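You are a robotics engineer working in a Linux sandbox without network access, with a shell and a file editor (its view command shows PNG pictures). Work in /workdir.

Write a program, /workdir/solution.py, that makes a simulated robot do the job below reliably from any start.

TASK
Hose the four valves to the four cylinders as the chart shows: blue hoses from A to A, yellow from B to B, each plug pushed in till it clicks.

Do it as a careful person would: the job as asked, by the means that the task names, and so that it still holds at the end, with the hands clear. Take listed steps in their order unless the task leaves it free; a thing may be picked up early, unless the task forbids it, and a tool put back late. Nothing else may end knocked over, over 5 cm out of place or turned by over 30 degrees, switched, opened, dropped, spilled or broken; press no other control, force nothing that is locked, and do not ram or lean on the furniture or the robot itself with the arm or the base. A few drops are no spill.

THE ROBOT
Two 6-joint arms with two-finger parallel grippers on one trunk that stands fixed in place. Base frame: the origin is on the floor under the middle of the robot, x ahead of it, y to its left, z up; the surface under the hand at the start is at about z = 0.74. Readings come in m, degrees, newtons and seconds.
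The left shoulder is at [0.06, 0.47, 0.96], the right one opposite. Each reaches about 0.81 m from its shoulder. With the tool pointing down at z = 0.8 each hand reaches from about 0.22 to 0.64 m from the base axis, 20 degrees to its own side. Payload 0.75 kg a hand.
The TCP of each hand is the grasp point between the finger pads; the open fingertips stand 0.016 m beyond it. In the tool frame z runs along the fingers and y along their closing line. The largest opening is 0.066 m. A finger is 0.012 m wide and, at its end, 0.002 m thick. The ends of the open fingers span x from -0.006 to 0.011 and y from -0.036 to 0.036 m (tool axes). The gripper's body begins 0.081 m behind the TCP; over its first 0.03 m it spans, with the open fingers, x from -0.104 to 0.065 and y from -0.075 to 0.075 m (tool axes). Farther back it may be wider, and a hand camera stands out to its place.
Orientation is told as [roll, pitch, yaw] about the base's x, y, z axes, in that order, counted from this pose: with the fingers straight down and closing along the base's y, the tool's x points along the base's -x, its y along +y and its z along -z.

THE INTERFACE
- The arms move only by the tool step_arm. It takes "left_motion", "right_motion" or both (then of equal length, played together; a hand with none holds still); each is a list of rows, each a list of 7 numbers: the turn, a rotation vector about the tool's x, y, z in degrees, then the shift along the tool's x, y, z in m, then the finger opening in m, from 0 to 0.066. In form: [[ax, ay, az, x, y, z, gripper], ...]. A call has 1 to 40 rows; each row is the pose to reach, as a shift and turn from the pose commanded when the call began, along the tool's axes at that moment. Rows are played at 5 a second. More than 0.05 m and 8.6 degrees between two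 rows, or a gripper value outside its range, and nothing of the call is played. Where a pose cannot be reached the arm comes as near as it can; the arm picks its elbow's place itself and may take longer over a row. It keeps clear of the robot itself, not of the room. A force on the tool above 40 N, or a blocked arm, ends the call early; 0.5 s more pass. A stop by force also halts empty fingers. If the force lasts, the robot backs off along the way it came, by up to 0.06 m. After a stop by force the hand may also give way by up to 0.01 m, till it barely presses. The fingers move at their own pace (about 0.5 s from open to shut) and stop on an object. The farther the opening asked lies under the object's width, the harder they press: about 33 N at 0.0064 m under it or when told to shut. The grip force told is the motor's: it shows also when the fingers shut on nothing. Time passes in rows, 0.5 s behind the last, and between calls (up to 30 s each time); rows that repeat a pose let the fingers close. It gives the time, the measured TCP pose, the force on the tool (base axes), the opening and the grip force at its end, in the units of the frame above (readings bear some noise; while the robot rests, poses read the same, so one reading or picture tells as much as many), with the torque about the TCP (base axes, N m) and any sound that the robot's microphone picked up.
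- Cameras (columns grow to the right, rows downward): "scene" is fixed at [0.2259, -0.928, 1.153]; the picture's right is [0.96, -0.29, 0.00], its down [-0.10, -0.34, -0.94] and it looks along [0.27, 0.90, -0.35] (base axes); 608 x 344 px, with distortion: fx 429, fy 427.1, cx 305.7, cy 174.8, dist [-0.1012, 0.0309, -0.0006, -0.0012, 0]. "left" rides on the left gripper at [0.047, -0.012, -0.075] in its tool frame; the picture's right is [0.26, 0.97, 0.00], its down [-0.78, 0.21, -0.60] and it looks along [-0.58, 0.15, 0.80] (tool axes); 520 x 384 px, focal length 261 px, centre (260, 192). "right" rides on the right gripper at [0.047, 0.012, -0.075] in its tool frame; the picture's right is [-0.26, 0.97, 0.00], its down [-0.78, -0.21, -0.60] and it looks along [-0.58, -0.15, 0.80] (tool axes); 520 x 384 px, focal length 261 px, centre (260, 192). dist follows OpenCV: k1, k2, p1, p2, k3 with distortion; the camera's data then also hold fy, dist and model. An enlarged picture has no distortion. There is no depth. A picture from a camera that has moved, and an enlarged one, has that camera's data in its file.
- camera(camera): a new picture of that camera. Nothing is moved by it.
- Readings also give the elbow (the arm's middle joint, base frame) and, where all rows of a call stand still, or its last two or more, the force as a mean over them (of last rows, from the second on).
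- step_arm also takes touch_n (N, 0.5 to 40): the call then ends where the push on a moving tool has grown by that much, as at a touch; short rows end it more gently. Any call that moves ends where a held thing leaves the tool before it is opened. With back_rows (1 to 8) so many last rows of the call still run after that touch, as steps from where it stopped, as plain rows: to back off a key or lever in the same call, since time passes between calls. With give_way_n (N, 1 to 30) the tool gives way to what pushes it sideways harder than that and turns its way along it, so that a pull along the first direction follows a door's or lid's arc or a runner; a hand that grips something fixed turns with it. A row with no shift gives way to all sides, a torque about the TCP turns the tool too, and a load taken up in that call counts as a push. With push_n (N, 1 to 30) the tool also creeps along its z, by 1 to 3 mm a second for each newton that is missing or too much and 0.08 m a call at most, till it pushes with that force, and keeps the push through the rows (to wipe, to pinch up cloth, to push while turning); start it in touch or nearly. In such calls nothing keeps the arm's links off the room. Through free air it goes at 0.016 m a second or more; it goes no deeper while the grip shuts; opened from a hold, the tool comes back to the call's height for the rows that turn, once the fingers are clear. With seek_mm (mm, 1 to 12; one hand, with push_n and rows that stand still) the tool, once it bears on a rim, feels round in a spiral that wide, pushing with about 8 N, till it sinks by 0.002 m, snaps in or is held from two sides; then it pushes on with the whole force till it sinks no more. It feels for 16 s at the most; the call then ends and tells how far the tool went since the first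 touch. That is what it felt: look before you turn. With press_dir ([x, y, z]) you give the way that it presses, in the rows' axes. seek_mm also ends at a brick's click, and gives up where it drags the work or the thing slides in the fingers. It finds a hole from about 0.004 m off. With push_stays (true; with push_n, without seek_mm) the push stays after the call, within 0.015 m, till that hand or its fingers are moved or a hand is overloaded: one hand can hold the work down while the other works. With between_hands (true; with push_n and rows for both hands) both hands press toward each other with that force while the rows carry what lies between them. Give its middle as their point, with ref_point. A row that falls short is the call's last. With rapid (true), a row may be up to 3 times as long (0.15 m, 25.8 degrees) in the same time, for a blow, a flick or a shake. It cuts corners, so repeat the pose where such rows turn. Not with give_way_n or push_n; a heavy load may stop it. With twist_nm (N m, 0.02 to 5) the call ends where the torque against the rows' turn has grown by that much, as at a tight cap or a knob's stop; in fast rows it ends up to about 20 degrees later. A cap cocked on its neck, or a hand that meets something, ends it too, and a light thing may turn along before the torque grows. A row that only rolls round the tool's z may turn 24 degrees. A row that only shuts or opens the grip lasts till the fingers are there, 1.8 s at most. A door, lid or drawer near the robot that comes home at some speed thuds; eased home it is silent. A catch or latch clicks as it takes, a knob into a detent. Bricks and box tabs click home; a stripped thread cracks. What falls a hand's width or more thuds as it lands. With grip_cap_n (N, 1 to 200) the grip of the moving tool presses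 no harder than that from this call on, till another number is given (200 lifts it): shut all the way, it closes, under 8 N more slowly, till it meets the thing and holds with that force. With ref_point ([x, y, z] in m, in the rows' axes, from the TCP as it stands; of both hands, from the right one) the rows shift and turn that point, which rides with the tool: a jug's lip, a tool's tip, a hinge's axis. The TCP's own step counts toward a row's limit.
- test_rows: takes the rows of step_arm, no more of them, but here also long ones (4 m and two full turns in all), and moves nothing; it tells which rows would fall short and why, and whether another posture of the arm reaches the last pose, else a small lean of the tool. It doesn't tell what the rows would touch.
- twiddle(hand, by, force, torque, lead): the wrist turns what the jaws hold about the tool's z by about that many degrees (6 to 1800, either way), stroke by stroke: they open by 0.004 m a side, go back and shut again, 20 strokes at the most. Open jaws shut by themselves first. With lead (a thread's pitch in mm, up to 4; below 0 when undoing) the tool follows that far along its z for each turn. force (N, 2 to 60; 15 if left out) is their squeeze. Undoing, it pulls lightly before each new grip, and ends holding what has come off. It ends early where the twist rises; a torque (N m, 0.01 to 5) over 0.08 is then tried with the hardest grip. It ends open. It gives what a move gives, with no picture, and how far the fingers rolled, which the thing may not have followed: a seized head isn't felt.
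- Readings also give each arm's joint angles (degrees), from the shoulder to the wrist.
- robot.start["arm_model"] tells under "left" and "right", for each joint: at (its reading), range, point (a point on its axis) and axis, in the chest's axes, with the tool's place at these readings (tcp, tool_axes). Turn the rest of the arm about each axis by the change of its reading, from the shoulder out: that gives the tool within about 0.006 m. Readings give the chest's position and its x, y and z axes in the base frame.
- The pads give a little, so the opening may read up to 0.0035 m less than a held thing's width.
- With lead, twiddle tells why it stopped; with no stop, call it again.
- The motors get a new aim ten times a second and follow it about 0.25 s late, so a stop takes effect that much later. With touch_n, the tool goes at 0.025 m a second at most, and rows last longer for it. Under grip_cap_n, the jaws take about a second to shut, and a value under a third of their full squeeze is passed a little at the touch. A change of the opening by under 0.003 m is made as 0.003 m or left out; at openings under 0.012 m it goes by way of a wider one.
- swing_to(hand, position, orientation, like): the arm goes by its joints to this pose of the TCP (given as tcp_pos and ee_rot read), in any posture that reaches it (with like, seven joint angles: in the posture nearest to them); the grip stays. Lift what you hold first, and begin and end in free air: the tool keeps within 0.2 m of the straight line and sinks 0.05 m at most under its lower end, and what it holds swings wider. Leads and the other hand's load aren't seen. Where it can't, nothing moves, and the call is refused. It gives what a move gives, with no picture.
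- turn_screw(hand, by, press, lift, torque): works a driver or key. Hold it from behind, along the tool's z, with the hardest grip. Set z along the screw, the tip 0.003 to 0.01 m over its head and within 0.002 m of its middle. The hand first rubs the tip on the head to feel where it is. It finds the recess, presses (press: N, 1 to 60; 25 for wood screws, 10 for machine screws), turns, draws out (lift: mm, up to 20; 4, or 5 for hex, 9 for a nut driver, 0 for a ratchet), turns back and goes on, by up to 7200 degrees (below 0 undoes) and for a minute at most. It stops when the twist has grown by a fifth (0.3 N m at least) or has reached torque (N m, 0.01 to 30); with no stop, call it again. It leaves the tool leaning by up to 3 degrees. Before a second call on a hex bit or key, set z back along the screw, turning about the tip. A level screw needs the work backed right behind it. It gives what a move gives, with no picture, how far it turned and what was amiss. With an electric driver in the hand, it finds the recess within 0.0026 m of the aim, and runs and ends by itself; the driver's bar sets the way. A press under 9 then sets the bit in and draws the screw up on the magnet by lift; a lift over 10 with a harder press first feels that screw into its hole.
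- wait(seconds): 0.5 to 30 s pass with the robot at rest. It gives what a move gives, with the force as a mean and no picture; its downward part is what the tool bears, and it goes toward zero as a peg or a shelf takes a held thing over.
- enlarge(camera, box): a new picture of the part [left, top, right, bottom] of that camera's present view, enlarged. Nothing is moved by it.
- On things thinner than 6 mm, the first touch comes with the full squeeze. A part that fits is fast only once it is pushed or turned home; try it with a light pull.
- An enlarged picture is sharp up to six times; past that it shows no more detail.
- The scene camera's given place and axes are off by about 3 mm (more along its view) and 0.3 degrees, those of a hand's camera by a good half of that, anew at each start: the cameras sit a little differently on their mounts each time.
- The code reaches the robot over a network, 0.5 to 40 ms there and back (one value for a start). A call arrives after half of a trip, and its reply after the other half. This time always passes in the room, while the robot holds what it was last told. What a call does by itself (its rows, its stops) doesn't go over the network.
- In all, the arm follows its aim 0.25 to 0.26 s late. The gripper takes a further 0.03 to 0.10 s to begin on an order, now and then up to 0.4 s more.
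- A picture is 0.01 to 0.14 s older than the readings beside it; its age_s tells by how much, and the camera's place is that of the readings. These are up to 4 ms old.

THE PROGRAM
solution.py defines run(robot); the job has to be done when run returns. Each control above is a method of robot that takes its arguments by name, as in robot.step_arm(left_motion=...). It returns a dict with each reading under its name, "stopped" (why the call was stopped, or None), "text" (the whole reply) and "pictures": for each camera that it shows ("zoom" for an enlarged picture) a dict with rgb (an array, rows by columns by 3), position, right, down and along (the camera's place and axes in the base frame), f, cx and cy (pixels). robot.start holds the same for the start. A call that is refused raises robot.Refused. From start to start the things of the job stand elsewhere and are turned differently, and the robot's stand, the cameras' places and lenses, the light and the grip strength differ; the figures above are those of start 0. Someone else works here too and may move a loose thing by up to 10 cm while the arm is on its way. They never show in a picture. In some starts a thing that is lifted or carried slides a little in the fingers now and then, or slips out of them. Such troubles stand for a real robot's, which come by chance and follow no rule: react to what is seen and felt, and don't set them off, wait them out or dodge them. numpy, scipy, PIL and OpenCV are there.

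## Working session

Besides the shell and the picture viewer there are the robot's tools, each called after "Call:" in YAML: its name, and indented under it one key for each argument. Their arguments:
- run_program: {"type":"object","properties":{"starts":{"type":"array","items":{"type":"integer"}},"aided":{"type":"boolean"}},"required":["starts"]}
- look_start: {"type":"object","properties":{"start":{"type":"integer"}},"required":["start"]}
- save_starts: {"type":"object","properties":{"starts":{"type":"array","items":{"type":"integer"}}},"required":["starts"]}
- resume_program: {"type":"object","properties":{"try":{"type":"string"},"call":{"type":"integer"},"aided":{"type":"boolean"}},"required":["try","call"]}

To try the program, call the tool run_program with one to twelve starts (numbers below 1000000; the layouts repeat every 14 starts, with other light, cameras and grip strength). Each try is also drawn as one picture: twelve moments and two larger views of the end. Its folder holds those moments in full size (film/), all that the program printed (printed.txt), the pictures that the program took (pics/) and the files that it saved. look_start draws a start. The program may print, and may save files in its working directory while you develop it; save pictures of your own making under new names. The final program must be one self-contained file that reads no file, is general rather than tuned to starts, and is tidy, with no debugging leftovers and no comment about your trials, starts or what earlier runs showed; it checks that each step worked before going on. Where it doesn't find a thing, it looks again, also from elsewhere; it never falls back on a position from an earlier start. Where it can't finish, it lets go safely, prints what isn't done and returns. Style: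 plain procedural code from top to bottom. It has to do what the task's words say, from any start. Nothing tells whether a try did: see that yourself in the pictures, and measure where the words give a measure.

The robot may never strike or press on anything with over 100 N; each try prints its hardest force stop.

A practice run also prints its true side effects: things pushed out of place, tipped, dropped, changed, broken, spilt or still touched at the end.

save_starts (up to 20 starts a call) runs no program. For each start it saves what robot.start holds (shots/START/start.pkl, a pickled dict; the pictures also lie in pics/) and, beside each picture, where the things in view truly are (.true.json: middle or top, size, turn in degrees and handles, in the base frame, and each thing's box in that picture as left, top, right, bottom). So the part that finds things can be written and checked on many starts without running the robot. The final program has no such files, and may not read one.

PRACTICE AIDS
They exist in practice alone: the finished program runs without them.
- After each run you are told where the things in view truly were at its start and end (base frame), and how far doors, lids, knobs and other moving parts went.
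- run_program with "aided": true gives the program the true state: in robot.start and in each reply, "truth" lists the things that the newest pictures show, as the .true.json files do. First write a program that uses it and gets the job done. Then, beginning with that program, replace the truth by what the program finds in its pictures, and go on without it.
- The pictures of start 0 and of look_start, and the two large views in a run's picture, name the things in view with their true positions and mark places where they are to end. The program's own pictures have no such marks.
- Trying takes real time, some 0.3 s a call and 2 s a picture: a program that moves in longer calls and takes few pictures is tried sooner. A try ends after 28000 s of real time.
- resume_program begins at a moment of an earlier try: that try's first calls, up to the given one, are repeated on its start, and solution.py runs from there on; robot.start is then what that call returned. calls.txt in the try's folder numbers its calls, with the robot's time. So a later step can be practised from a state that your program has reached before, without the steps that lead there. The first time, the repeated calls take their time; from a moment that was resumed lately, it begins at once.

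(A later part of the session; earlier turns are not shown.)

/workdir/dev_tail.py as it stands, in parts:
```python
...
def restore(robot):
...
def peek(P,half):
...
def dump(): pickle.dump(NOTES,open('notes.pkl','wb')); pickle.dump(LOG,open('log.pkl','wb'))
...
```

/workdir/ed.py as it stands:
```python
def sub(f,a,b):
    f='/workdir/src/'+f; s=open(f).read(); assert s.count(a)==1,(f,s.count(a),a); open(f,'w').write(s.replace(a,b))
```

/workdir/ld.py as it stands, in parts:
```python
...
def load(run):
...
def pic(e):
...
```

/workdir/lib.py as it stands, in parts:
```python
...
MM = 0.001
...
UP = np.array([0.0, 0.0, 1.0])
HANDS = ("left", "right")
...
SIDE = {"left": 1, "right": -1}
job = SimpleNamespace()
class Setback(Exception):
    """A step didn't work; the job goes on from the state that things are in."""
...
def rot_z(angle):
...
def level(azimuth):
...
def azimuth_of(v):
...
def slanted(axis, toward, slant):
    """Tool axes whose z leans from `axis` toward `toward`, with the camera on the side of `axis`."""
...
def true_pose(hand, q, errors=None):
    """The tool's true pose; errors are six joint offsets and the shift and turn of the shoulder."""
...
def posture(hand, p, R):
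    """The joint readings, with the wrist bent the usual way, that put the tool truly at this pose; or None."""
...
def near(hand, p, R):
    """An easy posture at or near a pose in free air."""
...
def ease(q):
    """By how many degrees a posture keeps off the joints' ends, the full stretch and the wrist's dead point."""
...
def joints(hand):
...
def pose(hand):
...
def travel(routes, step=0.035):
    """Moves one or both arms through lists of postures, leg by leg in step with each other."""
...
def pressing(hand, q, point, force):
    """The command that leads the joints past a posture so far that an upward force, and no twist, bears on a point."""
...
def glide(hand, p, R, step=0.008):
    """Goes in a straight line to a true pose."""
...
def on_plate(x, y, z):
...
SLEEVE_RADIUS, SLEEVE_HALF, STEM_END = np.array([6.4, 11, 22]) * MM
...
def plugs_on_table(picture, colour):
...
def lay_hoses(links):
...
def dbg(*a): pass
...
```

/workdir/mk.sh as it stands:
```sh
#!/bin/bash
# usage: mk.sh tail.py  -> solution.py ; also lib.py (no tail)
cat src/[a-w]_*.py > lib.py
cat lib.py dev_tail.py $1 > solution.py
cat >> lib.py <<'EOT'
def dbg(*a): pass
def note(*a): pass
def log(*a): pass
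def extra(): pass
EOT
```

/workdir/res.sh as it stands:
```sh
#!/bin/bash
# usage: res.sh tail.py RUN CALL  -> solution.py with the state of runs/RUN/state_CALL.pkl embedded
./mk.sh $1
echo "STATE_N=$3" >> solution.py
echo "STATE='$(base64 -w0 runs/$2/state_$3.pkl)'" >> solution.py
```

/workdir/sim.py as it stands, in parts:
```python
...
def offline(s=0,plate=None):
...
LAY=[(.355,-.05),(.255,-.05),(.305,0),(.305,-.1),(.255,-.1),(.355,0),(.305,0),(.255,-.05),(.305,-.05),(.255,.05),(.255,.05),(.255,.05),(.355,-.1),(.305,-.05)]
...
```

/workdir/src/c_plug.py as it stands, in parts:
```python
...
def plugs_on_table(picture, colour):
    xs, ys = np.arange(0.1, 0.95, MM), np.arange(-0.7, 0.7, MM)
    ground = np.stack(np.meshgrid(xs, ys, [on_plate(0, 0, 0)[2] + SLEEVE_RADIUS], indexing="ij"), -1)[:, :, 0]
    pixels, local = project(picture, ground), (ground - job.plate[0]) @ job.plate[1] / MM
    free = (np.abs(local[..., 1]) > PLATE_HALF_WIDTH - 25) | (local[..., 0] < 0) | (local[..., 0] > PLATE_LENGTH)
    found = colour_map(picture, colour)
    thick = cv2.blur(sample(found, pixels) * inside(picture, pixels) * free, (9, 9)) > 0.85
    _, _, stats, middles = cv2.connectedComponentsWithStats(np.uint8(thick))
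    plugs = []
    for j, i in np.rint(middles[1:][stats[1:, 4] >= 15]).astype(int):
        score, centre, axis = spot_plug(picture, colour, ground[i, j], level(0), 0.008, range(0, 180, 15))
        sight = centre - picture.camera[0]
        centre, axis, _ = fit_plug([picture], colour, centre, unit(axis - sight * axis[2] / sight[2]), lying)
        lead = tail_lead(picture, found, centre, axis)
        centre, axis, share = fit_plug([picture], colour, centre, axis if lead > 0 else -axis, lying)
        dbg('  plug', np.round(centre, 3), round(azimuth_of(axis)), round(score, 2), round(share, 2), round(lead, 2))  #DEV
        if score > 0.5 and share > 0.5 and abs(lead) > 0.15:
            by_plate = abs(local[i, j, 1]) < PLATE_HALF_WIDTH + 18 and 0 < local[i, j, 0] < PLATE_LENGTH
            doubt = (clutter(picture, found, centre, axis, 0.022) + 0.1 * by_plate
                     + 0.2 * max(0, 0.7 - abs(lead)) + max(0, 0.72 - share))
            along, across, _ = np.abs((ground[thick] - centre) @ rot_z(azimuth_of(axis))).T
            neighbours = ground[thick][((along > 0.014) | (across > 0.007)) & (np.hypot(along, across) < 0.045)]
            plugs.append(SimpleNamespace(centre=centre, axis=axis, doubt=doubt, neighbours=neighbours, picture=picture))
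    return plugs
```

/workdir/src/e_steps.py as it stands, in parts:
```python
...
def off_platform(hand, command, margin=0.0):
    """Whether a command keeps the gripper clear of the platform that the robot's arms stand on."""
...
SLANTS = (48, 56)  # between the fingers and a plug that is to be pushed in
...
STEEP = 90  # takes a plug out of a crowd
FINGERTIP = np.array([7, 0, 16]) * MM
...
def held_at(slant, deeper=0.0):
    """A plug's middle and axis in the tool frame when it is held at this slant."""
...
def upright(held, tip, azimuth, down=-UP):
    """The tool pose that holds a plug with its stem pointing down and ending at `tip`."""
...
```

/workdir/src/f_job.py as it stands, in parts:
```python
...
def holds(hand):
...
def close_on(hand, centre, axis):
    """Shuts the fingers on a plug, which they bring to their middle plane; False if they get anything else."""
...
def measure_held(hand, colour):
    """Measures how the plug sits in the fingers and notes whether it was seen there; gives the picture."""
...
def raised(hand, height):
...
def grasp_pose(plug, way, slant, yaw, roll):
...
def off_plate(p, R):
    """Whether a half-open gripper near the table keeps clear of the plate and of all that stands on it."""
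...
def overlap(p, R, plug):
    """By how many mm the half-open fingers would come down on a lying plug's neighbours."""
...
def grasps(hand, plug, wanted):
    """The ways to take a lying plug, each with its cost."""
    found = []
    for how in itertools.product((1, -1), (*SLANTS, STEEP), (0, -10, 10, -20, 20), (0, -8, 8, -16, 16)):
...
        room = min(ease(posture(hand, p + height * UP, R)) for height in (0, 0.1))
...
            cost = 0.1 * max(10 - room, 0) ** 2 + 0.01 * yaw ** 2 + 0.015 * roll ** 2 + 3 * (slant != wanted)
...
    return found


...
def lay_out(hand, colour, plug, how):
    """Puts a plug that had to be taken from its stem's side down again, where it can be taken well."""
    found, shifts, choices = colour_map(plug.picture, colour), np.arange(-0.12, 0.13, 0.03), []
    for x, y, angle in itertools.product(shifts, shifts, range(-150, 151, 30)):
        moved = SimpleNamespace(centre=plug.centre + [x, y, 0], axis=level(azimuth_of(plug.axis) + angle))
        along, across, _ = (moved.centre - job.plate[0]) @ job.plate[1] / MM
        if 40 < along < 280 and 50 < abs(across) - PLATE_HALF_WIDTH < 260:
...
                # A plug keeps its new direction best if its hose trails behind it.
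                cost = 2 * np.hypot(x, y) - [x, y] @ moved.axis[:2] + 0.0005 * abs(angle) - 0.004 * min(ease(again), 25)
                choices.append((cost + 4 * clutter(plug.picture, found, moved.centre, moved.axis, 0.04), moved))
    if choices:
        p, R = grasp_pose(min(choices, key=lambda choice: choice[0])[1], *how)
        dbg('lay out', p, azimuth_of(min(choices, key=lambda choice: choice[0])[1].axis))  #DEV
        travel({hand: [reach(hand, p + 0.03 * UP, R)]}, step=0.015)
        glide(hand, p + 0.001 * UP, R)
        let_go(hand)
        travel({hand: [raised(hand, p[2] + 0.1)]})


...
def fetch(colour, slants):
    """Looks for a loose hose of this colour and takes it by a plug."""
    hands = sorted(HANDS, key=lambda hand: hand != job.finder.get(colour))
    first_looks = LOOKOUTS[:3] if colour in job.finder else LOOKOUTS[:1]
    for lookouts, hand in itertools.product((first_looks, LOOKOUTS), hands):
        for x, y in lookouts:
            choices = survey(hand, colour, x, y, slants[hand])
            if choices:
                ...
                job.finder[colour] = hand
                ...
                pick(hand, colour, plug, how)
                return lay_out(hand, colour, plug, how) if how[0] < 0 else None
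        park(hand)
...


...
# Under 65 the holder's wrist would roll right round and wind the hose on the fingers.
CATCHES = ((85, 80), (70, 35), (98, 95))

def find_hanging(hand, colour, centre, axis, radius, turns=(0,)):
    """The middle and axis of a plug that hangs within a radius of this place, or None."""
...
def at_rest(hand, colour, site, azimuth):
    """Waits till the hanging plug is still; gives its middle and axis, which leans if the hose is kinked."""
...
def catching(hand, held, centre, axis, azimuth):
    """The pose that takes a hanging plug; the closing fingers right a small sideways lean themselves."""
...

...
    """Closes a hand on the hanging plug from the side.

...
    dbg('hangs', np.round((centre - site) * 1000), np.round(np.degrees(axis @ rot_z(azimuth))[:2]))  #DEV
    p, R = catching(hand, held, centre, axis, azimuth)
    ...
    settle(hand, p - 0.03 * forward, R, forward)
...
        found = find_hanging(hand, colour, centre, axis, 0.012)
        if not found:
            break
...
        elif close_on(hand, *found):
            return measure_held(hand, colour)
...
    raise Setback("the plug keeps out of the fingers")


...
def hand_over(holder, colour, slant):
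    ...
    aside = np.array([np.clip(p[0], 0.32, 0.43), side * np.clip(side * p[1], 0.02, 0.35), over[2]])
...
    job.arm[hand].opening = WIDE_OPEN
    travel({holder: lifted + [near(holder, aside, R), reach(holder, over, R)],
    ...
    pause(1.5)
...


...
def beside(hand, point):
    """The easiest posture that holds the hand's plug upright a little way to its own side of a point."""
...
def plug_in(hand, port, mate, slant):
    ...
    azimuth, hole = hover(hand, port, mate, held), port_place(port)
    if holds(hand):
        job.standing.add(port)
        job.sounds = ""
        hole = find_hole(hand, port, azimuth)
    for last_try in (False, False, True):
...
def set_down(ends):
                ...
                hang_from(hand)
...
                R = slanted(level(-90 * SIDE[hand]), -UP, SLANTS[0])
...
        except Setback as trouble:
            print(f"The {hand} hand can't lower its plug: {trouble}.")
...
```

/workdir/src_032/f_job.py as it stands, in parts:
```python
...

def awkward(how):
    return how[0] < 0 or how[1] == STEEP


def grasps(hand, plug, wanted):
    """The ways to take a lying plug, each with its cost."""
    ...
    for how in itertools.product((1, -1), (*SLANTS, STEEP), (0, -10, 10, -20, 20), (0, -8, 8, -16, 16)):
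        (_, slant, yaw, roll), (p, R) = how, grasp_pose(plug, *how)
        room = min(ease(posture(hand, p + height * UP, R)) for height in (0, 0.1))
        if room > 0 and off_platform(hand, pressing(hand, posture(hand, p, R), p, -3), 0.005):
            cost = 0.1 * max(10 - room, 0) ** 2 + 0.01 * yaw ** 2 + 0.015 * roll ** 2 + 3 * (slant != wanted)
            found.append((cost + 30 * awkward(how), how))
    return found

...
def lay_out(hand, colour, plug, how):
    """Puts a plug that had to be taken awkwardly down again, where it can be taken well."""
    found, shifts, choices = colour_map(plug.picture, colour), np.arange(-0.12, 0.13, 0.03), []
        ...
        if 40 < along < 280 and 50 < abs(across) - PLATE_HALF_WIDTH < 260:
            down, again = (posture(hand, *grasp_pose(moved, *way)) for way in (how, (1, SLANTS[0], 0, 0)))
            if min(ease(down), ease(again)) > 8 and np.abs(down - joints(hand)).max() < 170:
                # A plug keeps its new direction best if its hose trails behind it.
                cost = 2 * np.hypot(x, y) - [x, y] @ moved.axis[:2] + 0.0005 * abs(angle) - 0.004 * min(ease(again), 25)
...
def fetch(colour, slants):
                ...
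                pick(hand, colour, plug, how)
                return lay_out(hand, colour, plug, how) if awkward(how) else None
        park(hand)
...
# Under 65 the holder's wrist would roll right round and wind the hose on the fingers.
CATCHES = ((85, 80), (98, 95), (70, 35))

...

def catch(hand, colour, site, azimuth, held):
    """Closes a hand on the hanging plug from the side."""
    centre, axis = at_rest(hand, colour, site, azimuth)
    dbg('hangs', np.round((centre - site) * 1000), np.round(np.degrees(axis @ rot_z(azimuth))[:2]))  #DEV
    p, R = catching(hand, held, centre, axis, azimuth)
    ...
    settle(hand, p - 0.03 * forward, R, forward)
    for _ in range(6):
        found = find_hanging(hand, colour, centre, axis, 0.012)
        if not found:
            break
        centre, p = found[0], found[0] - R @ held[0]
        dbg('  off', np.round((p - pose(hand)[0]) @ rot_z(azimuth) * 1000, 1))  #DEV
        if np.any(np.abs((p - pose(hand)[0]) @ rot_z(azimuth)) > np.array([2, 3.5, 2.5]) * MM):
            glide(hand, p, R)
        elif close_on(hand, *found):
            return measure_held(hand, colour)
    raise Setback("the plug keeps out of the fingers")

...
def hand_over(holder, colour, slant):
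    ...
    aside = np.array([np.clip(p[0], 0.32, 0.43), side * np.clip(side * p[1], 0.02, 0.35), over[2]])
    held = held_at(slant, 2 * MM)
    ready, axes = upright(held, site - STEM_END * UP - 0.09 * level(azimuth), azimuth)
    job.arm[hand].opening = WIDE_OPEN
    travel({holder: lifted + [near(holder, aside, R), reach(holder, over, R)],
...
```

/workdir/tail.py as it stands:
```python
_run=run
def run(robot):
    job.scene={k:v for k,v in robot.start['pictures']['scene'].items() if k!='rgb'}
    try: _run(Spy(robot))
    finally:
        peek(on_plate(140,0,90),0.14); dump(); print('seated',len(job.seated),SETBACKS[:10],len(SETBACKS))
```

```bash
cd /workdir && grep -n "def off_plate" -A16 src/f_job.py | head -30 && python3 - <<'EOF'
from ed import sub
# --- grasp choice
sub('f_job.py','''        if room > 0 and off_platform(hand, pressing(hand, posture(hand, p, R), p, -3), 0.005):
            cost = 0.1 * max(10 - room, 0) ** 2 + 0.01 * yaw ** 2 + 0.015 * roll ** 2 + 3 * (slant != wanted)
            found.append((cost + 30 * awkward(how), how))
''','''        if room > 0 and off_plate(p, R) and off_platform(hand, pressing(hand, posture(hand, p, R), p, -3), 0.005):
            cost = 0.1 * max(10 - room, 0) ** 2 + 0.01 * yaw ** 2 + 0.015 * roll ** 2 + 3 * (slant != wanted)
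            found.append((cost + 12 * overlap(p, R, plug) + 25 * (slant == STEEP) + 35 * (way < 0), how))
''')
sub('f_job.py','''        (_, slant, yaw, roll), (p, R) = how, grasp_pose(plug, *how)''','''        (way, slant, yaw, roll), (p, R) = how, grasp_pose(plug, *how)''')
sub('f_job.py','''def awkward(how):
    return how[0] < 0 or how[1] == STEEP


''','')
sub('f_job.py','''lay_out(hand, colour, plug, how) if awkward(how) else None''','''lay_out(hand, colour, plug, how) if how[0] < 0 else None''')
sub('f_job.py','''Puts a plug that had to be taken awkwardly down again''','''Puts a plug that had to be taken from its stem's side down again''')
sub('f_job.py','''            down, again = (posture(hand, *grasp_pose(moved, *way)) for way in (how, (1, SLANTS[0], 0, 0)))
            if min(ease(down), ease(again)) > 8 and np.abs(down - joints(hand)).max() < 170:
''','''            poses = [grasp_pose(moved, *way) for way in (how, (1, SLANTS[0], 0, 0))]
            down, again = (posture(hand, *pose) for pose in poses)
            if min(ease(down), ease(again)) > 8 and np.abs(down - joints(hand)).max() < 170 and \\
                    all(off_plate(*pose) for pose in poses):
''')
# --- catch
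sub('f_job.py','''CATCHES = ((85, 80), (98, 95), (70, 35))''','''CATCHES = ((85, 80), (70, 35), (98, 95))''')
sub('f_job.py','''def catch(hand, colour, site, azimuth, held):
    """Closes a hand on the hanging plug from the side."""
    centre, axis = at_rest(hand, colour, site, azimuth)
''','''def catch(hand, colour, site, azimuth, slant):
    """Closes a hand on the hanging plug from the side.

    If the plug backs away, the bracket is pushing its hose; a greater slant draws the bracket back."""
    (centre, axis), held = at_rest(hand, colour, site, azimuth), held_at(slant, 2 * MM)
''')
sub('f_job.py','''    for _ in range(6):
        found = find_hanging(hand, colour, centre, axis, 0.012)
        if not found:
            break
        centre, p = found[0], found[0] - R @ held[0]
        dbg('  off', np.round((p - pose(hand)[0]) @ rot_z(azimuth) * 1000, 1))  #DEV
        if np.any(np.abs((p - pose(hand)[0]) @ rot_z(azimuth)) > np.array([2, 3.5, 2.5]) * MM):
            glide(hand, p, R)
        elif close_on(hand, *found):
            return measure_held(hand, colour)
''','''    for look in range(8):
        found = find_hanging(hand, colour, centre, axis, 0.012)
        if not found:
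            break
        off = (found[0] - R @ held[0] - pose(hand)[0]) @ rot_z(azimuth) / MM
        dbg('  off', off.round(1), round(slant))  #DEV
        if look and off[0] > 4 and slant < GREATEST_SLANT:
            slant = min(slant + 2 + 0.4 * off[0], GREATEST_SLANT)
            centre, held = centre + 2 * MM * forward, held_at(slant, 2 * MM)
            R = catching(hand, held, centre, axis, azimuth)[1]
        elif np.any(np.abs(off) > [2, 3.5, 2.5]):
            centre = found[0]
        elif close_on(hand, *found):
            return measure_held(hand, colour)
        glide(hand, centre - R @ held[0], R)
''')
sub('f_job.py','''    held = held_at(slant, 2 * MM)
    ready, axes = upright(held, site - STEM_END * UP - 0.09 * level(azimuth), azimuth)
''','''    ready, axes = upright(held_at(slant, 2 * MM), site - STEM_END * UP - 0.09 * level(azimuth), azimuth)
''')
sub('f_job.py','''    catch(hand, colour, site, azimuth, held)''','''    catch(hand, colour, site, azimuth, slant)''')
sub('e_steps.py','''STEEP = 90''','''GREATEST_SLANT = 62
STEEP = 90''')
# --- set down
sub('f_job.py','''            if holds(hand):
                spot = on_plate(135, -150 * SIDE[hand], 110) if tethered else on_plate(135, 90 * SIDE[hand], 20)
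                travel({hand: [raised(hand, 0.97), beside(hand, spot + 0.12 * UP), beside(hand, spot)]}, step=0.02)
''','''            if holds(hand) and tethered:
                travel({hand: [raised(hand, 0.9), beside(hand, on_plate(135, -150 * SIDE[hand], 110))]}, step=0.02)
            elif holds(hand):
                R = slanted(level(-90 * SIDE[hand]), -UP, SLANTS[0])
                spots = [on_plate(130, y * SIDE[hand], z) for y, z in ((380, 400), (380, 270), (250, 60), (250, 20))]
                travel({hand: [raised(hand, 1.12)] + [near(hand, spot, R) for spot in spots]}, step=0.02)
''')
EOF
./mk.sh tail.py && cat > t_ch.py <<'EOF'
from ld import *
for run,ns in (('029_start73',(219,336)),('029_start75',(449,)),('029_start76',(542,550,585)),('032_start101',(223,331)),('032_start89',(471,)),('034_start103',(427,)),('034_start104',(465,499,518)),('034_start109',(386,498,607))):
    offline(0); L=load(run); job.tried=[]
    for n in ns:
        e=[e for k,e in sorted(L.items()) if k<n and e['kind']=='survey'][-1]; job.plate=e['plate']
        C=[(c+150*pl.doubt+40*pl.centre[0],pl.centre[:2].round(3),round(azimuth_of(pl.axis)),how,round(overlap(*grasp_pose(pl,*how),pl),1)) for pl in plugs_on_table(pic(e),e['colour']) for c,how in grasps(e['hand'],pl,48)]
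        print(run[4:],n,len(C),(lambda b:(round(b[0]),*b[1:]))(min(C,key=lambda c:c[0])) if C else None)
for lay in (0,1,4,5,9,12):
    offline(0,LAY[lay])
    for hand in HANDS:
        R = slanted(level(-90 * SIDE[hand]), -UP, SLANTS[0])
        spots=[on_plate(130, y * SIDE[hand], z) for y, z in ((380, 400), (380, 270), (250, 60), (250, 20))]
        print(lay,hand[0],[(round(ease(near(hand,s,R))),round(np.linalg.norm(true_pose(hand,near(hand,s,R))[0]-s)*1000)) for s in spots],end='  ')
    print()
EOF
python3 t_ch.py
```

```text
114:def off_plate(p, R):
115-    """Whether a half-open gripper near the table keeps clear of the plate and of all that stands on it."""
116-    points = np.r_[FINGER_EDGES, HULL[HULL[:, 2] < 0]]
117-    x, y, z = ((p + points @ R.T - job.plate[0]) @ job.plate[1] / MM).T
118-    beyond = np.maximum.reduce([np.abs(y) - PLATE_HALF_WIDTH, -x, x - PLATE_LENGTH])
119-    return np.all(z > np.select([beyond < -25, beyond < -6, (beyond < 8) & (points[:, 2] < -0.05)], [95, 45, 18], -99))
120-
121-
122-def overlap(p, R, plug):
123-    """By how many mm the half-open fingers would come down on a lying plug's neighbours."""
124-    offsets = (p + FINGER_EDGES @ R.T)[:, None] - plug.neighbours
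125-    offsets[..., 2] = np.maximum(offsets[..., 2] - 2 * MM, 0)
126-    return max(6 - np.linalg.norm(offsets, axis=2).min(initial=1) / MM, 0)
127-
128-
129-def grasps(hand, plug, wanted):
130-    """The ways to take a lying plug, each with its cost."""
start73 219 119 (42, array([0.323, 0.165]), -119, (1, 48, 20, 0), 0)
start73 336 311 (13, array([ 0.282, -0.34 ]), -157, (1, 48, 0, -8), 0)
start75 449 101 (44, array([ 0.475, -0.217]), 25, (1, 48, 20, 8), np.float64(0.3))
start76 542 218 (57, array([ 0.442, -0.24 ]), -140, (1, 56, -20, -16), 0)
start76 550 217 (55, array([ 0.442, -0.24 ]), -140, (1, 56, -20, -16), 0)
start76 585 164 (34, array([ 0.51 , -0.261]), -37, (1, 48, 10, 0), 0)
start101 223 121 (49, array([0.329, 0.162]), -115, (1, 48, 10, 0), np.float64(0.2))
start101 331 312 (13, array([ 0.282, -0.337]), -157, (1, 48, 0, -8), 0)
start89 471 102 (45, array([ 0.459, -0.196]), 53, (1, 48, -20, -16), np.float64(0.2))
start103 427 101 (47, array([ 0.46 , -0.196]), 54, (1, 56, -20, -16), 0)
start104 465 215 (93, array([ 0.437, -0.235]), -146, (1, 90, 0, 0), 0)
start104 499 108 (108, array([ 0.505, -0.27 ]), -30, (1, 48, 10, 16), np.float64(3.9))
start104 518 167 (84, array([ 0.373, -0.261]), -127, (1, 48, -20, -16), np.float64(2.7))
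start109 386 106 (46, array([ 0.428, -0.152]), 32, (1, 48, 0, -8), np.float64(0.1))
start109 498 89 (43, array([ 0.386, -0.179]), -109, (1, 90, 0, 0), 0)
start109 607 98 (44, array([ 0.407, -0.21 ]), -94, (1, 90, 0, 0), 0)
0 l [(25, 0), (43, 0), (30, 0), (24, 0)]  0 r [(16, 0), (34, 0), (32, 0), (27, 0)]  
1 l [(29, 0), (48, 0), (28, 0), (27, 0)]  1 r [(18, 0), (37, 0), (35, 0), (33, 0)]  
4 l [(35, 0), (53, 0), (25, 0), (24, 0)]  4 r [(12, 0), (31, 0), (39, 0), (36, 0)]  
5 l [(21, 0), (39, 0), (31, 0), (26, 0)]  5 r [(21, 0), (39, 0), (31, 0), (26, 0)]  
9 l [(18, 0), (37, 0), (35, 0), (33, 0)]  9 r [(29, 0), (48, 0), (28, 0), (27, 0)]  
12 l [(29, 0), (48, 0), (27, 0), (22, 0)]  12 r [(10, 0), (29, 0), (33, 0), (27, 0)]  
```

```bash
cd /workdir; cat > tail_rest.py <<'EOF'
def run(robot):
    restore(robot)
    links=[(("valve",v,l),("cylinder",c,l)) for v,c in enumerate((1,0,3,2)) for l in 'AB']
    try: lay_hoses(links)
    finally:
        peek(on_plate(140,0,90),0.14); dump(); print('seated',len(job.seated),SETBACKS[:10],len(SETBACKS))
EOF
ls runs/034_start109/*.pkl runs/034_start104/*.pkl | tr '\n' ' '; ./res.sh tail_rest.py 034_start109 381
```

```text
runs/034_start104/log.pkl runs/034_start104/notes.pkl runs/034_start104/state_106.pkl runs/034_start104/state_156.pkl runs/034_start104/state_224.pkl runs/034_start104/state_280.pkl runs/034_start104/state_351.pkl runs/034_start104/state_410.pkl runs/034_start104/state_460.pkl runs/034_start104/state_52.pkl runs/034_start109/log.pkl runs/034_start109/notes.pkl runs/034_start109/state_103.pkl runs/034_start109/state_156.pkl runs/034_start109/state_206.pkl runs/034_start109/state_266.pkl runs/034_start109/state_329.pkl runs/034_start109/state_381.pkl runs/034_start109/state_52.pkl runs/034_start109/state_603.pkl 
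```

Call:
resume_program:
  try: "034_start109"
  call: 381

```text
start 109: the program ran to its end; ended at 838 s after 162 calls; force stops 0; side effects: none; picture: runs/035_start109/film.png
truly, at the start (base frame, m): blue air hose middle [0.248, 0.381, 0.743]; blue hose plug middle [0.242, 0.279, 0.746], turned 16.0 degrees; blue hose plug middle [0.286, 0.286, 0.746], turned 24.0 degrees; blue air hose middle [0.384, 0.374, 0.744]; blue hose plug middle [0.352, 0.268, 0.746], turned 169.0 degrees; blue hose plug middle [0.396, 0.283, 0.746], turned 171.0 degrees; blue air hose middle [0.45, 0.364, 0.743]; blue hose plug middle [0.428, 0.264, 0.746], turned 177.0 degrees; blue hose plug middle [0.472, 0.264, 0.746], turned 13.0 degrees; blue air hose middle [0.573, 0.351, 0.743]; blue hose plug middle [0.585, 0.25, 0.746], turned 26.0 degrees; blue hose plug middle [0.627, 0.265, 0.746], turned 33.0 degrees; yellow air hose middle [0.262, -0.247, 0.743]; yellow hose plug middle [0.243, -0.147, 0.746], turned 2.0 degrees; yellow hose plug middle [0.287, -0.148, 0.746], turned 176.0 degrees; yellow air hose middle [0.36, -0.286, 0.744]
truly, at the end (base frame, m): blue air hose middle [0.406, 0.154, 0.833]; blue hose plug middle [0.422, 0.09, 0.806], turned 55.0 degrees; blue hose plug middle [0.348, 0.122, 0.806], turned 106.0 degrees; blue air hose middle [0.406, 0.107, 0.822]; blue hose plug middle [0.422, 0.17, 0.806], turned 146.0 degrees; blue hose plug middle [0.348, 0.074, 0.805], turned 108.0 degrees; blue air hose middle [0.377, 0.031, 0.827]; blue hose plug middle [0.348, -0.022, 0.805], turned 123.0 degrees; blue hose plug middle [0.422, 0.01, 0.806], turned 99.0 degrees; blue air hose middle [0.414, 0.006, 0.827]; blue hose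 plug middle [0.348, 0.026, 0.805], turned 154.0 degrees; blue hose plug middle [0.422, -0.07, 0.806], turned 91.0 degrees; yellow air hose middle [0.409, 0.125, 0.885]; yellow hose plug middle [0.5, 0.17, 0.806], turned 96.0 degrees; yellow hose plug middle [0.302, 0.074, 0.805], turned 45.0 degrees; yellow air hose middle [0.387, -0.052, 0.843]
seated 16 [(804, 'the plug has moved in the fi')] 1
```

```bash
cd /workdir && grep -v "upright\|  plug \[\|check" runs/035_start109/dev.log | cut -c1-150
```

```text
381 603.2 plan cost 5
381 603.2 HOSE (('left', ('cylinder', 2, 'B'), 48), ('right', ('valve', 3, 'B'), 48))
386 621.2 pick right (1, 48, 0, -8) 0.9 0.73 [-0.2  1.8 -0.2] [0.8673 0.4976 0.0117]
388 624.4 at plug [0.4 0.6 0.9]
389 625.7 closed right 0.0109 ('slant 48', array([-0.4,  0. , -0.7]))
394 643.8 held right 0.93 [-1.   0.3  1.1] [-0.5 -1.   0.6] 0.0109
403 648.7 hangs [21. 23. 10.] [3. 2.]
405 651.0   off [29.8 -0.9  0.2] 48
407 652.6   off [10.6 -2.4 -3.8] 48
409 653.9   off [ 7.4 -1.2 -1.6] 54
411 655.1   off [-3.5 -0.9 -1.1] 59
413 656.1   off [-3.   0.5 -2.3] 59
415 657.1   off [-2.3  1.2 -2.6] 59
417 658.2   off [-1.8  1.7 -1.8] 59
418 659.6 closed left 0.0113 ('slant 59', array([3.8, 0. , 1.7]))
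419 659.6 held left 0.93 [-0.4 -0.9 -0.2] [-0.2 -0.1  0.3] 0.0113
420 666.3 plug_in left ('cylinder', 2, 'B') 2.3896591150965207 -95 ('slant 59', array([ 3.9, -0.9,  1.2]))
424 671.6 held left 0.82 [ 0.  -0.   0.2] [ 0.2  0.4 -0.4] 0.0113
424 671.6 hole 0.81 [0.2 0.1 0.4]
427 675.4 try 0 [-0.2  1.3  3.3] [0.4 1.6 0.7] [ 0.4  1.4 -0.8] [-2.  0. 14.]
431 680.2 try 0 [-0.6  0.2  2.1] [ 0.2  0.4 -0.9] [ 0.4  0.1 -5.2] [-1. -2. 11.]
432 681.4 push 14 [ 0.4  0.5 -7.3] [-7. -6. 20.] [-0.  -0.1  0.1  0.3 -0.  -0.1] 
433 682.5 push 20 [  0.3   0.4 -11.3] [-4. -8. 24.] [ 0.   0.3 -0.1  0.3 -0.2 -0.3] snap
435 683.8 held left 0.65 [ 1.8 -0.3 -2.5] [ 1.9  0.  -3.5] 0.0109
435 683.8 SEAT ('cylinder', 2, 'B') snap [ 0.3  2.8 10.5] True
438 691.5 plug_in right ('valve', 3, 'B') 0.5550825490973036 85 ('slant 48', array([-1.9,  0.3, -0.7]))
442 697.5 held right 0.83 [-0.3 -0.1 -0.4] [ 0.4  1.  -0.4] 0.0109
442 697.5 hole 1.0 [ 0. -0.  0.]
445 701.2 try 0 [0.4 0.7 4.8] [ 0.4 -0.1 -1.2] [-0.1 -0.1 -5.3] [-3.  3. 10.]
446 702.3 push 14 [ 0.9 -0.6 -6.8] [-6.  4. 24.] [ 0.1 -0.3 -0.1 -0.5 -0.2  0.4] 
447 703.5 push 20 [ 0.7 -0.3 -8.5] [-7.  6. 24.] [ 0.3 -0.1 -0.1 -0.  -0.7  0.2] 
448 704.6 push 25 [ -0.1  -0.5 -11.5] [-6.  6. 27.] [ 0.3  0.2 -0.3 -0.9 -0.9  0.8] snap
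450 706.0 held right 0.65 [-0.6  0.1 -0. ] [ 2.8  0.8 -3.4] 0.0109
450 706.0 SEAT ('valve', 3, 'B') snap [ 0.2  0.6 11.1] True
453 714.1 HOSE (('left', ('valve', 0, 'B'), 48), ('right', ('cylinder', 1, 'B'), 48))
459 724.0 pick right (1, 48, 0, 0) 0.89 0.72 [-0.1  1.  -1. ] [0.3628 0.9319 0.001 ]
461 727.2 at plug [-0.1  0.3  1.1]
462 728.6 closed right 0.0113 ('slant 48', array([ 0.4,  0. , -0.2]))
466 740.4 held right 0.98 [-0.2  0.2  0.9] [-1.3 -0.2  1.4] 0.0113
471 743.0 hangs [ 6. -5.  2.] [-0.  2.]
473 745.7   off [31.4 -1.3 -2.9] 48
475 747.3   off [-0.7 -0.6 -1.9] 48
476 748.7 closed left 0.0109 ('slant 49', array([2.6, 0. , 2. ]))
477 748.7 held left 0.89 [ 0.3 -0.7 -0. ] [-0.2 -0.2  0.3] 0.0109
478 755.6 plug_in left ('valve', 0, 'B') 0.3976037290368324 -75 ('slant 49', array([ 2.8, -0.7,  2.2]))
482 762.0 held left 0.81 [-0.3  0.1 -0.5] [-0.8  0.   0.9] 0.0109
482 762.0 hole 1.0 [0.3 0.2 0.5]
485 766.1 try 0 [-0.5 -1.3  1.5] [1.9 0.9 0.4] [ 2.2  1.4 -0.2] [-3. -2. 14.]
489 770.6 try 0 [ 0.  -0.5  3.5] [ 1.4  0.7 -0.3] [ 2.2  2.6 -0.2] [-1.  1. 15.]
492 773.0 held left 0.85 [-0.1 -0.2  0.3] [-0.3  0.4  0.3] 0.0109
492 773.0 hole 1.0 [0.2 0.1 0.4]
495 776.7 try 0 [-0.   0.4  2.6] [ 1.8  1.4 -0.4] [ 0.8 -0.1 -2.8] [6. 1. 6.]
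499 781.5 try 1.3 [-0.3  0.3  2.5] [ 3.2  1.4 -0.3] [ 3.8  2.8 -0.4] [-0.  2. 14.]
502 783.8 held left 0.82 [-0.2 -0.1 -0.3] [-0.2  0.2  0.2] 0.0109
502 783.8 hole 1.0 [ 0.2 -0.   0.4]
505 787.5 try 0 [ 0.5 -1.   1.8] [ 0.3 -0.3 -0.6] [ 0.1 -0.  -4.5] [-0. -2.  7.]
506 788.6 push 14 [-0.  -0.  -8.4] [-2. -4. 19.] [ 0.  -0.2 -0.2 -1.  -0.4  0.8] 
507 789.8 push 20 [  0.1  -0.  -11.1] [-2. -1. 22.] [ 0.1  0.3 -0.2 -0.  -0.3 -0.2] snap
509 791.1 held left 0.62 [ 0.2  0.2 -0.2] [-2.5  0.5  2.5] 0.0109
509 791.1 SEAT ('valve', 0, 'B') snap [ 0.1  0.  11. ] True
512 798.3 plug_in right ('cylinder', 1, 'B') 2.1768604957356437 40 ('slant 46', array([-0.4,  0.2,  0.3]))
516 804.3 held right 0.38 [ 5.   0.8 -6.2] [ 5.8  0.3 -7.2] 0.0113
516 804.3 hole 1.0 [0.2 0.1 0.2]
516 804.3 SETBACK the plug has moved in the fingers
519 806.0 held right 0.91 [-0.3  0.1 -0.1] [ 1.4  0.6 -1.5] 0.0113
519 806.0 plug_in right ('cylinder', 1, 'B') 1.734482524564087 35 ('slant 48', array([-0.6,  0.3, -0.1]))
523 810.9 held right 0.56 [-0.2 -0.5  0.3] [-1.4 -0.6  1.5] 0.0113
523 810.9 hole 0.28 [ 1.  -0.3  1.9]
526 815.1 try 0 [-0.4  0.6  3.2] [1.5 1.7 0.7] [ 1.8  1.6 -0.6] [ 7.  4. 13.]
530 820.3 try 0 [-0.4 -0.7  2. ] [ 0.4 -0.3 -0.9] [ 0.3 -0.2 -5.1] [ 7.  3. 10.]
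531 821.5 push 14 [ 0.7 -0.2 -6.9] [ 6.  3. 18.] [ 0.  -0.1 -0.1 -0.2  0.1  0.1] 
532 822.6 push 20 [ 0.5 -0.4 -7.4] [-11.  -5.  23.] [ 0.1 -0.  -0.1 -0.7  0.3  0.4] 
533 823.8 push 25 [ -0.3  -0.6 -11.4] [-4. -2. 27.] [ 0.1  0.3 -0.2 -0.6  0.2  0.4] snap
535 825.5 held right 0.69 [ 0.1  0.4 -1.1] [-5.7 -0.1  5.1] 0.0113
535 825.5 SEAT ('cylinder', 1, 'B') snap [-0.9 -0.5 11.3] True
```

```bash
cd /workdir && cat > tail_sd.py <<'EOF'
def run(robot):
    global hand_over
    restore(robot)
    links=[(("valve",v,l),("cylinder",c,l)) for v,c in enumerate((1,0,3,2)) for l in 'AB']
    real=hand_over; count=[0]
    def fake(holder,colour,slant):
        count[0]+=1
        if count[0]==2:
            job.offers[holder]=9; raise Setback('forced')
        real(holder,colour,slant)
    hand_over=fake
    try: lay_hoses(links)
    finally:
        peek(on_plate(140,0,90),0.14); dump(); print('seated',len(job.seated),SETBACKS[:10],len(SETBACKS))
EOF
./res.sh tail_sd.py 034_start104 460
```

```text
(no output)
```

Call:
resume_program:
  try: "034_start104"
  call: 460

```text
start 104: the program ran to its end; ended at 852 s after 74 calls; force stops 0; side effects: none; picture: runs/036_start104/film.png
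truly, at the start (base frame, m): blue air hose middle [0.288, 0.324, 0.743]; blue hose plug middle [0.284, 0.222, 0.746], turned 25.0 degrees; blue hose plug middle [0.327, 0.23, 0.746], turned 24.0 degrees; blue air hose middle [0.45, 0.349, 0.744]; blue hose plug middle [0.389, 0.286, 0.746], turned 162.0 degrees; blue hose plug middle [0.434, 0.231, 0.746], turned 166.0 degrees; blue air hose middle [0.474, 0.344, 0.744]; blue hose plug middle [0.485, 0.242, 0.747], turned -29.0 degrees; blue hose plug middle [0.526, 0.258, 0.746], turned 18.0 degrees; blue air hose middle [0.651, 0.317, 0.743]; blue hose plug middle [0.624, 0.219, 0.746], turned 3.0 degrees; blue hose plug middle [0.668, 0.216, 0.746], turned 11.0 degrees; yellow air hose middle [0.382, -0.393, 0.744]; yellow hose plug middle [0.36, -0.291, 0.746], turned -1.0 degrees; yellow hose plug middle [0.398, -0.297, 0.747], turned -59.0 degrees; yellow air hose middle [0.402, -0.313, 0.743]
truly, at the end (base frame, m): blue air hose middle [0.458, 0.095, 0.821]; blue hose plug middle [0.398, 0.072, 0.805], turned 156.0 degrees; blue hose plug middle [0.472, 0.04, 0.806], turned 87.0 degrees; blue air hose middle [0.453, -0.057, 0.807]; blue hose plug middle [0.472, -0.04, 0.806], turned 130.0 degrees; blue hose plug middle [0.398, -0.072, 0.805], turned 90.0 degrees; blue air hose middle [0.465, 0.056, 0.822]; blue hose plug middle [0.472, 0.12, 0.806], turned 123.0 degrees; blue hose plug middle [0.398, 0.024, 0.805], turned 50.0 degrees; blue air hose middle [0.478, -0.047, 0.821]; blue hose plug middle [0.398, -0.024, 0.805], turned 180.0 degrees; blue hose plug middle [0.472, -0.12, 0.806], turned 8.0 degrees; yellow air hose middle [0.461, 0.047, 0.838]; yellow hose plug middle [0.352, 0.024,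 0.805], turned 38.0 degrees; yellow hose plug middle [0.55, 0.12, 0.806], turned 97.0 degrees; yellow air hose middle [0.443, 0.015, 0.847]
seated 16 [(740, "the fingers don't get down t")] 1
```

```bash
cd /workdir && grep -v "upright\|check\|push\| try \|hole" runs/036_start104/dev.log | cut -c1-150; python3 ld.py 3 0.9 036_start104:survey 036_start104:peek
```

```text
460 718.9 plan cost 2
460 718.9 HOSE (('left', ('cylinder', 2, 'B'), 48), ('right', ('valve', 3, 'B'), 48))
462 723.9   plug [ 0.408 -0.242  0.747] -151 0.38 0.32 0.37
462 723.9   plug [ 0.436 -0.235  0.747] -163 0.55 0.7 0.02
462 723.9   plug [ 0.461 -0.216  0.747] 30 0.77 0.95 -1.0
462 723.9   plug [ 0.468 -0.236  0.747] 8 0.84 0.93 1.0
465 735.7 pick right (1, 48, 10, -8) 0.89 0.76 [-1.2  0.6 -0.7] [ 0.9908  0.1324 -0.0275]
467 739.0 at plug [5.2 0.2 7.8]
468 740.3 SETBACK the fingers don't get down to the plug
474 754.3   plug [ 0.442 -0.227  0.747] -143 0.42 0.66 0.97
474 754.3   plug [ 0.465 -0.207  0.747] 33 0.8 0.96 -1.0
474 754.3   plug [ 0.471 -0.234  0.747] -1 0.94 0.93 1.0
477 765.5 pick right (1, 48, -20, 0) 0.91 0.82 [-1.2  0.   0.2] [0.8644 0.4986 0.0655]
479 768.5 at plug [0.9 0.5 0.3]
480 769.9 closed right 0.011 ('slant 52', array([ 1.1,  0. , -0.9]))
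485 787.4 held right 0.85 [-0.3  0.1  1.3] [-0.7 -0.8  0.8] 0.0106
490 789.8 hangs [16. 20.  8.] [3. 2.]
492 792.0   off [29.1  0.4  0.8] 48
494 793.6   off [ 6.7 -1.5 -3.7] 48
496 794.6   off [ 5.  -2.2 -1.4] 53
498 795.6   off [-1.7  0.  -2.2] 57
499 797.0 closed left 0.011 ('slant 57', array([3.9, 0. , 2.1]))
500 797.0 held left 0.82 [ 1.1  0.9 -1. ] [ 0.1  0.8 -0.2] 0.011
501 803.6 plug_in left ('cylinder', 2, 'B') 14.381344946082628 -30 ('slant 57', array([5.2, 0.9, 2.5]))
505 810.3 held left 0.8 [-0.4 -0.1  1.3] [-0.8 -0.8  1.2] 0.0106
513 819.2 held left 0.68 [-0.5  0.1 -1.2] [-3.5  0.5  4.6] 0.0106
513 819.2 SEAT ('cylinder', 2, 'B') snap [-0.8  0.8 11.2] True
516 826.6 plug_in right ('valve', 3, 'B') 0.4458689792930445 35 ('slant 51', array([-0.1,  0.1, -0.4]))
520 835.0 held right 0.94 [-0.3  0.2 -0.5] [-0.3  0.6  0.3] 0.0106
526 841.0 held right 0.71 [-0.5 -0.3  0.5] [ 1.4  0.2 -1.8] 0.0106
526 841.0 SEAT ('valve', 3, 'B') snap [ 0.1 -0.1 11.5] True
```

View /workdir/m.png

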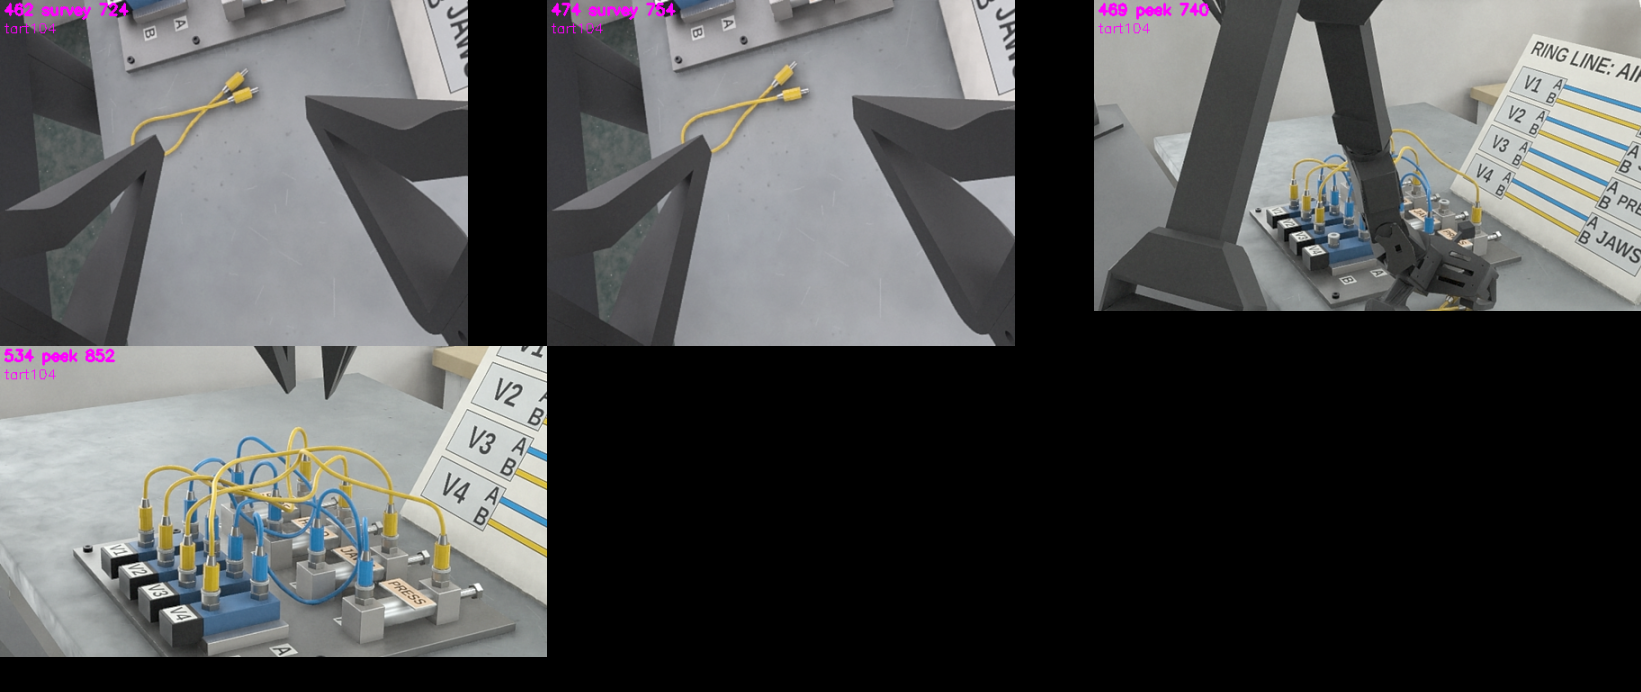

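```bash
cd /workdir && cat > t_ch2.py <<'EOF'
from ld import *
for run,ns in (('036_start104',(465,)),('034_start104',(499,518))):
    offline(0); L=load(run); job.tried=[]
    if not glob.glob('runs/'+run+'/state_*'): load('034_start104')
    for n in ns:
        e=[e for k,e in sorted(L.items()) if k<n and e['kind']=='survey'][-1]; job.plate=e['plate']
        for pl in plugs_on_table(pic(e),e['colour']):
            G=grasps(e['hand'],pl,48); print(run[4:],n,pl.centre[:2].round(3),round(azimuth_of(pl.axis)),'doubt',round(150*pl.doubt))
            for way in (1,-1):
                for sl in (48,90):
                    g=[c for c in G if c[1][:2]==(way,sl)]; p,R=grasp_pose(pl,way,sl,0,0)
                    print('    ',way,sl,(lambda b:(round(b[0]),b[1][2:],round(float(overlap(*grasp_pose(pl,*b[1]),pl)),1)))(min(g)) if g else None,'ease',round(max(ease(posture(e['hand'],p,R)),-99)),off_plate(p,R))
EOF
python3 t_ch2.py
```

```text
start104 465 [ 0.461 -0.216] 30 doubt 42
     1 48 (71, (-20, 0), 5.6) ease -3 True
     1 90 (99, (-10, 0), 5.7) ease -5 True
     -1 48 None ease -99 False
     -1 90 (129, (0, 0), 5.5) ease 26 True
start104 465 [ 0.468 -0.236] 8 doubt 41
     1 48 (66, (10, -8), 5.3) ease 15 True
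     1 90 (96, (-10, 8), 5.5) ease 15 True
     -1 48 (77, (-20, -16), 2.5) ease -99 True
     -1 90 (131, (-10, -8), 5.5) ease 27 True
start104 499 [ 0.505 -0.27 ] -30 doubt 36
     1 48 (52, (10, 16), 3.9) ease 26 True
     1 90 (96, (-10, -8), 5.5) ease 25 True
     -1 48 (107, (-10, -8), 5.7) ease -2 True
     -1 90 (131, (0, 8), 5.6) ease 24 True
start104 518 [ 0.353 -0.249] -159 doubt 40
     1 48 (57, (-20, 16), 4.1) ease 15 True
     1 90 (33, (-20, 8), 0.0) ease 26 True
     -1 48 (64, (20, -16), 1.8) ease 20 True
     -1 90 (67, (-20, 0), 0.0) ease 8 True
start104 518 [ 0.373 -0.261] -127 doubt 29
     1 48 (40, (-20, -16), 2.7) ease 13 False
     1 90 (73, (10, 0), 3.7) ease 28 True
     -1 48 (71, (10, 16), 2.6) ease 24 True
     -1 90 (107, (0, 16), 3.3) ease 7 True
```

```bash
cd /workdir && python3 - <<'EOF'
from ed import sub
sub('f_job.py','''            found.append((cost + 12 * overlap(p, R, plug) + 25 * (slant == STEEP) + 35 * (way < 0), how))
''','''            # Steep fingers wedge a neighbour aside, slanted ones land on it.
            cost += 25 + 2 * overlap(p, R, plug) if slant == STEEP else 12 * overlap(p, R, plug)
            found.append((cost + 35 * (way < 0), how))
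''')
sub('c_plug.py','''+ 0.2 * max(0, 0.7 - abs(lead)) + max(0, 0.72 - share))''','''+ 0.2 * max(0, 0.7 - abs(lead)) + max(0, 0.72 - share) + max(0, 0.7 - score))''')
EOF
./res.sh tail_sd.py 034_start104 460
```

```text
(no output)
```

Call:
resume_program:
  try: "034_start104"
  call: 460

```text
start 104: the program ran to its end; ended at 909 s after 108 calls; force stops 0; side effects: none; picture: runs/037_start104/film.png
truly, at the start (base frame, m): blue air hose middle [0.288, 0.324, 0.743]; blue hose plug middle [0.284, 0.222, 0.746], turned 25.0 degrees; blue hose plug middle [0.327, 0.23, 0.746], turned 24.0 degrees; blue air hose middle [0.45, 0.349, 0.744]; blue hose plug middle [0.389, 0.286, 0.746], turned 162.0 degrees; blue hose plug middle [0.434, 0.231, 0.746], turned 166.0 degrees; blue air hose middle [0.474, 0.344, 0.744]; blue hose plug middle [0.485, 0.242, 0.747], turned -29.0 degrees; blue hose plug middle [0.526, 0.258, 0.746], turned 18.0 degrees; blue air hose middle [0.651, 0.317, 0.743]; blue hose plug middle [0.624, 0.219, 0.746], turned 3.0 degrees; blue hose plug middle [0.668, 0.216, 0.746], turned 11.0 degrees; yellow air hose middle [0.382, -0.393, 0.744]; yellow hose plug middle [0.36, -0.291, 0.746], turned -1.0 degrees; yellow hose plug middle [0.398, -0.297, 0.747], turned -59.0 degrees; yellow air hose middle [0.402, -0.313, 0.743]
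truly, at the end (base frame, m): blue air hose middle [0.458, 0.095, 0.821]; blue hose plug middle [0.398, 0.072, 0.805], turned 156.0 degrees; blue hose plug middle [0.472, 0.04, 0.806], turned 87.0 degrees; blue air hose middle [0.453, -0.057, 0.807]; blue hose plug middle [0.472, -0.04, 0.806], turned 130.0 degrees; blue hose plug middle [0.398, -0.072, 0.805], turned 90.0 degrees; blue air hose middle [0.466, 0.056, 0.822]; blue hose plug middle [0.472, 0.12, 0.806], turned 123.0 degrees; blue hose plug middle [0.398, 0.024, 0.805], turned 50.0 degrees; blue air hose middle [0.477, -0.047, 0.821]; blue hose plug middle [0.398, -0.024, 0.805], turned 180.0 degrees; blue hose plug middle [0.472, -0.12, 0.806], turned 8.0 degrees; yellow air hose middle [0.462, 0.046, 0.837]; yellow hose plug middle [0.352, 0.024, 0.805], turned 38.0 degrees; yellow hose plug middle [0.55, 0.12, 0.806], turned 97.0 degrees; yellow air hose middle [0.443, 0.015, 0.846]
seated 16 [(781, 'forced')] 1
```

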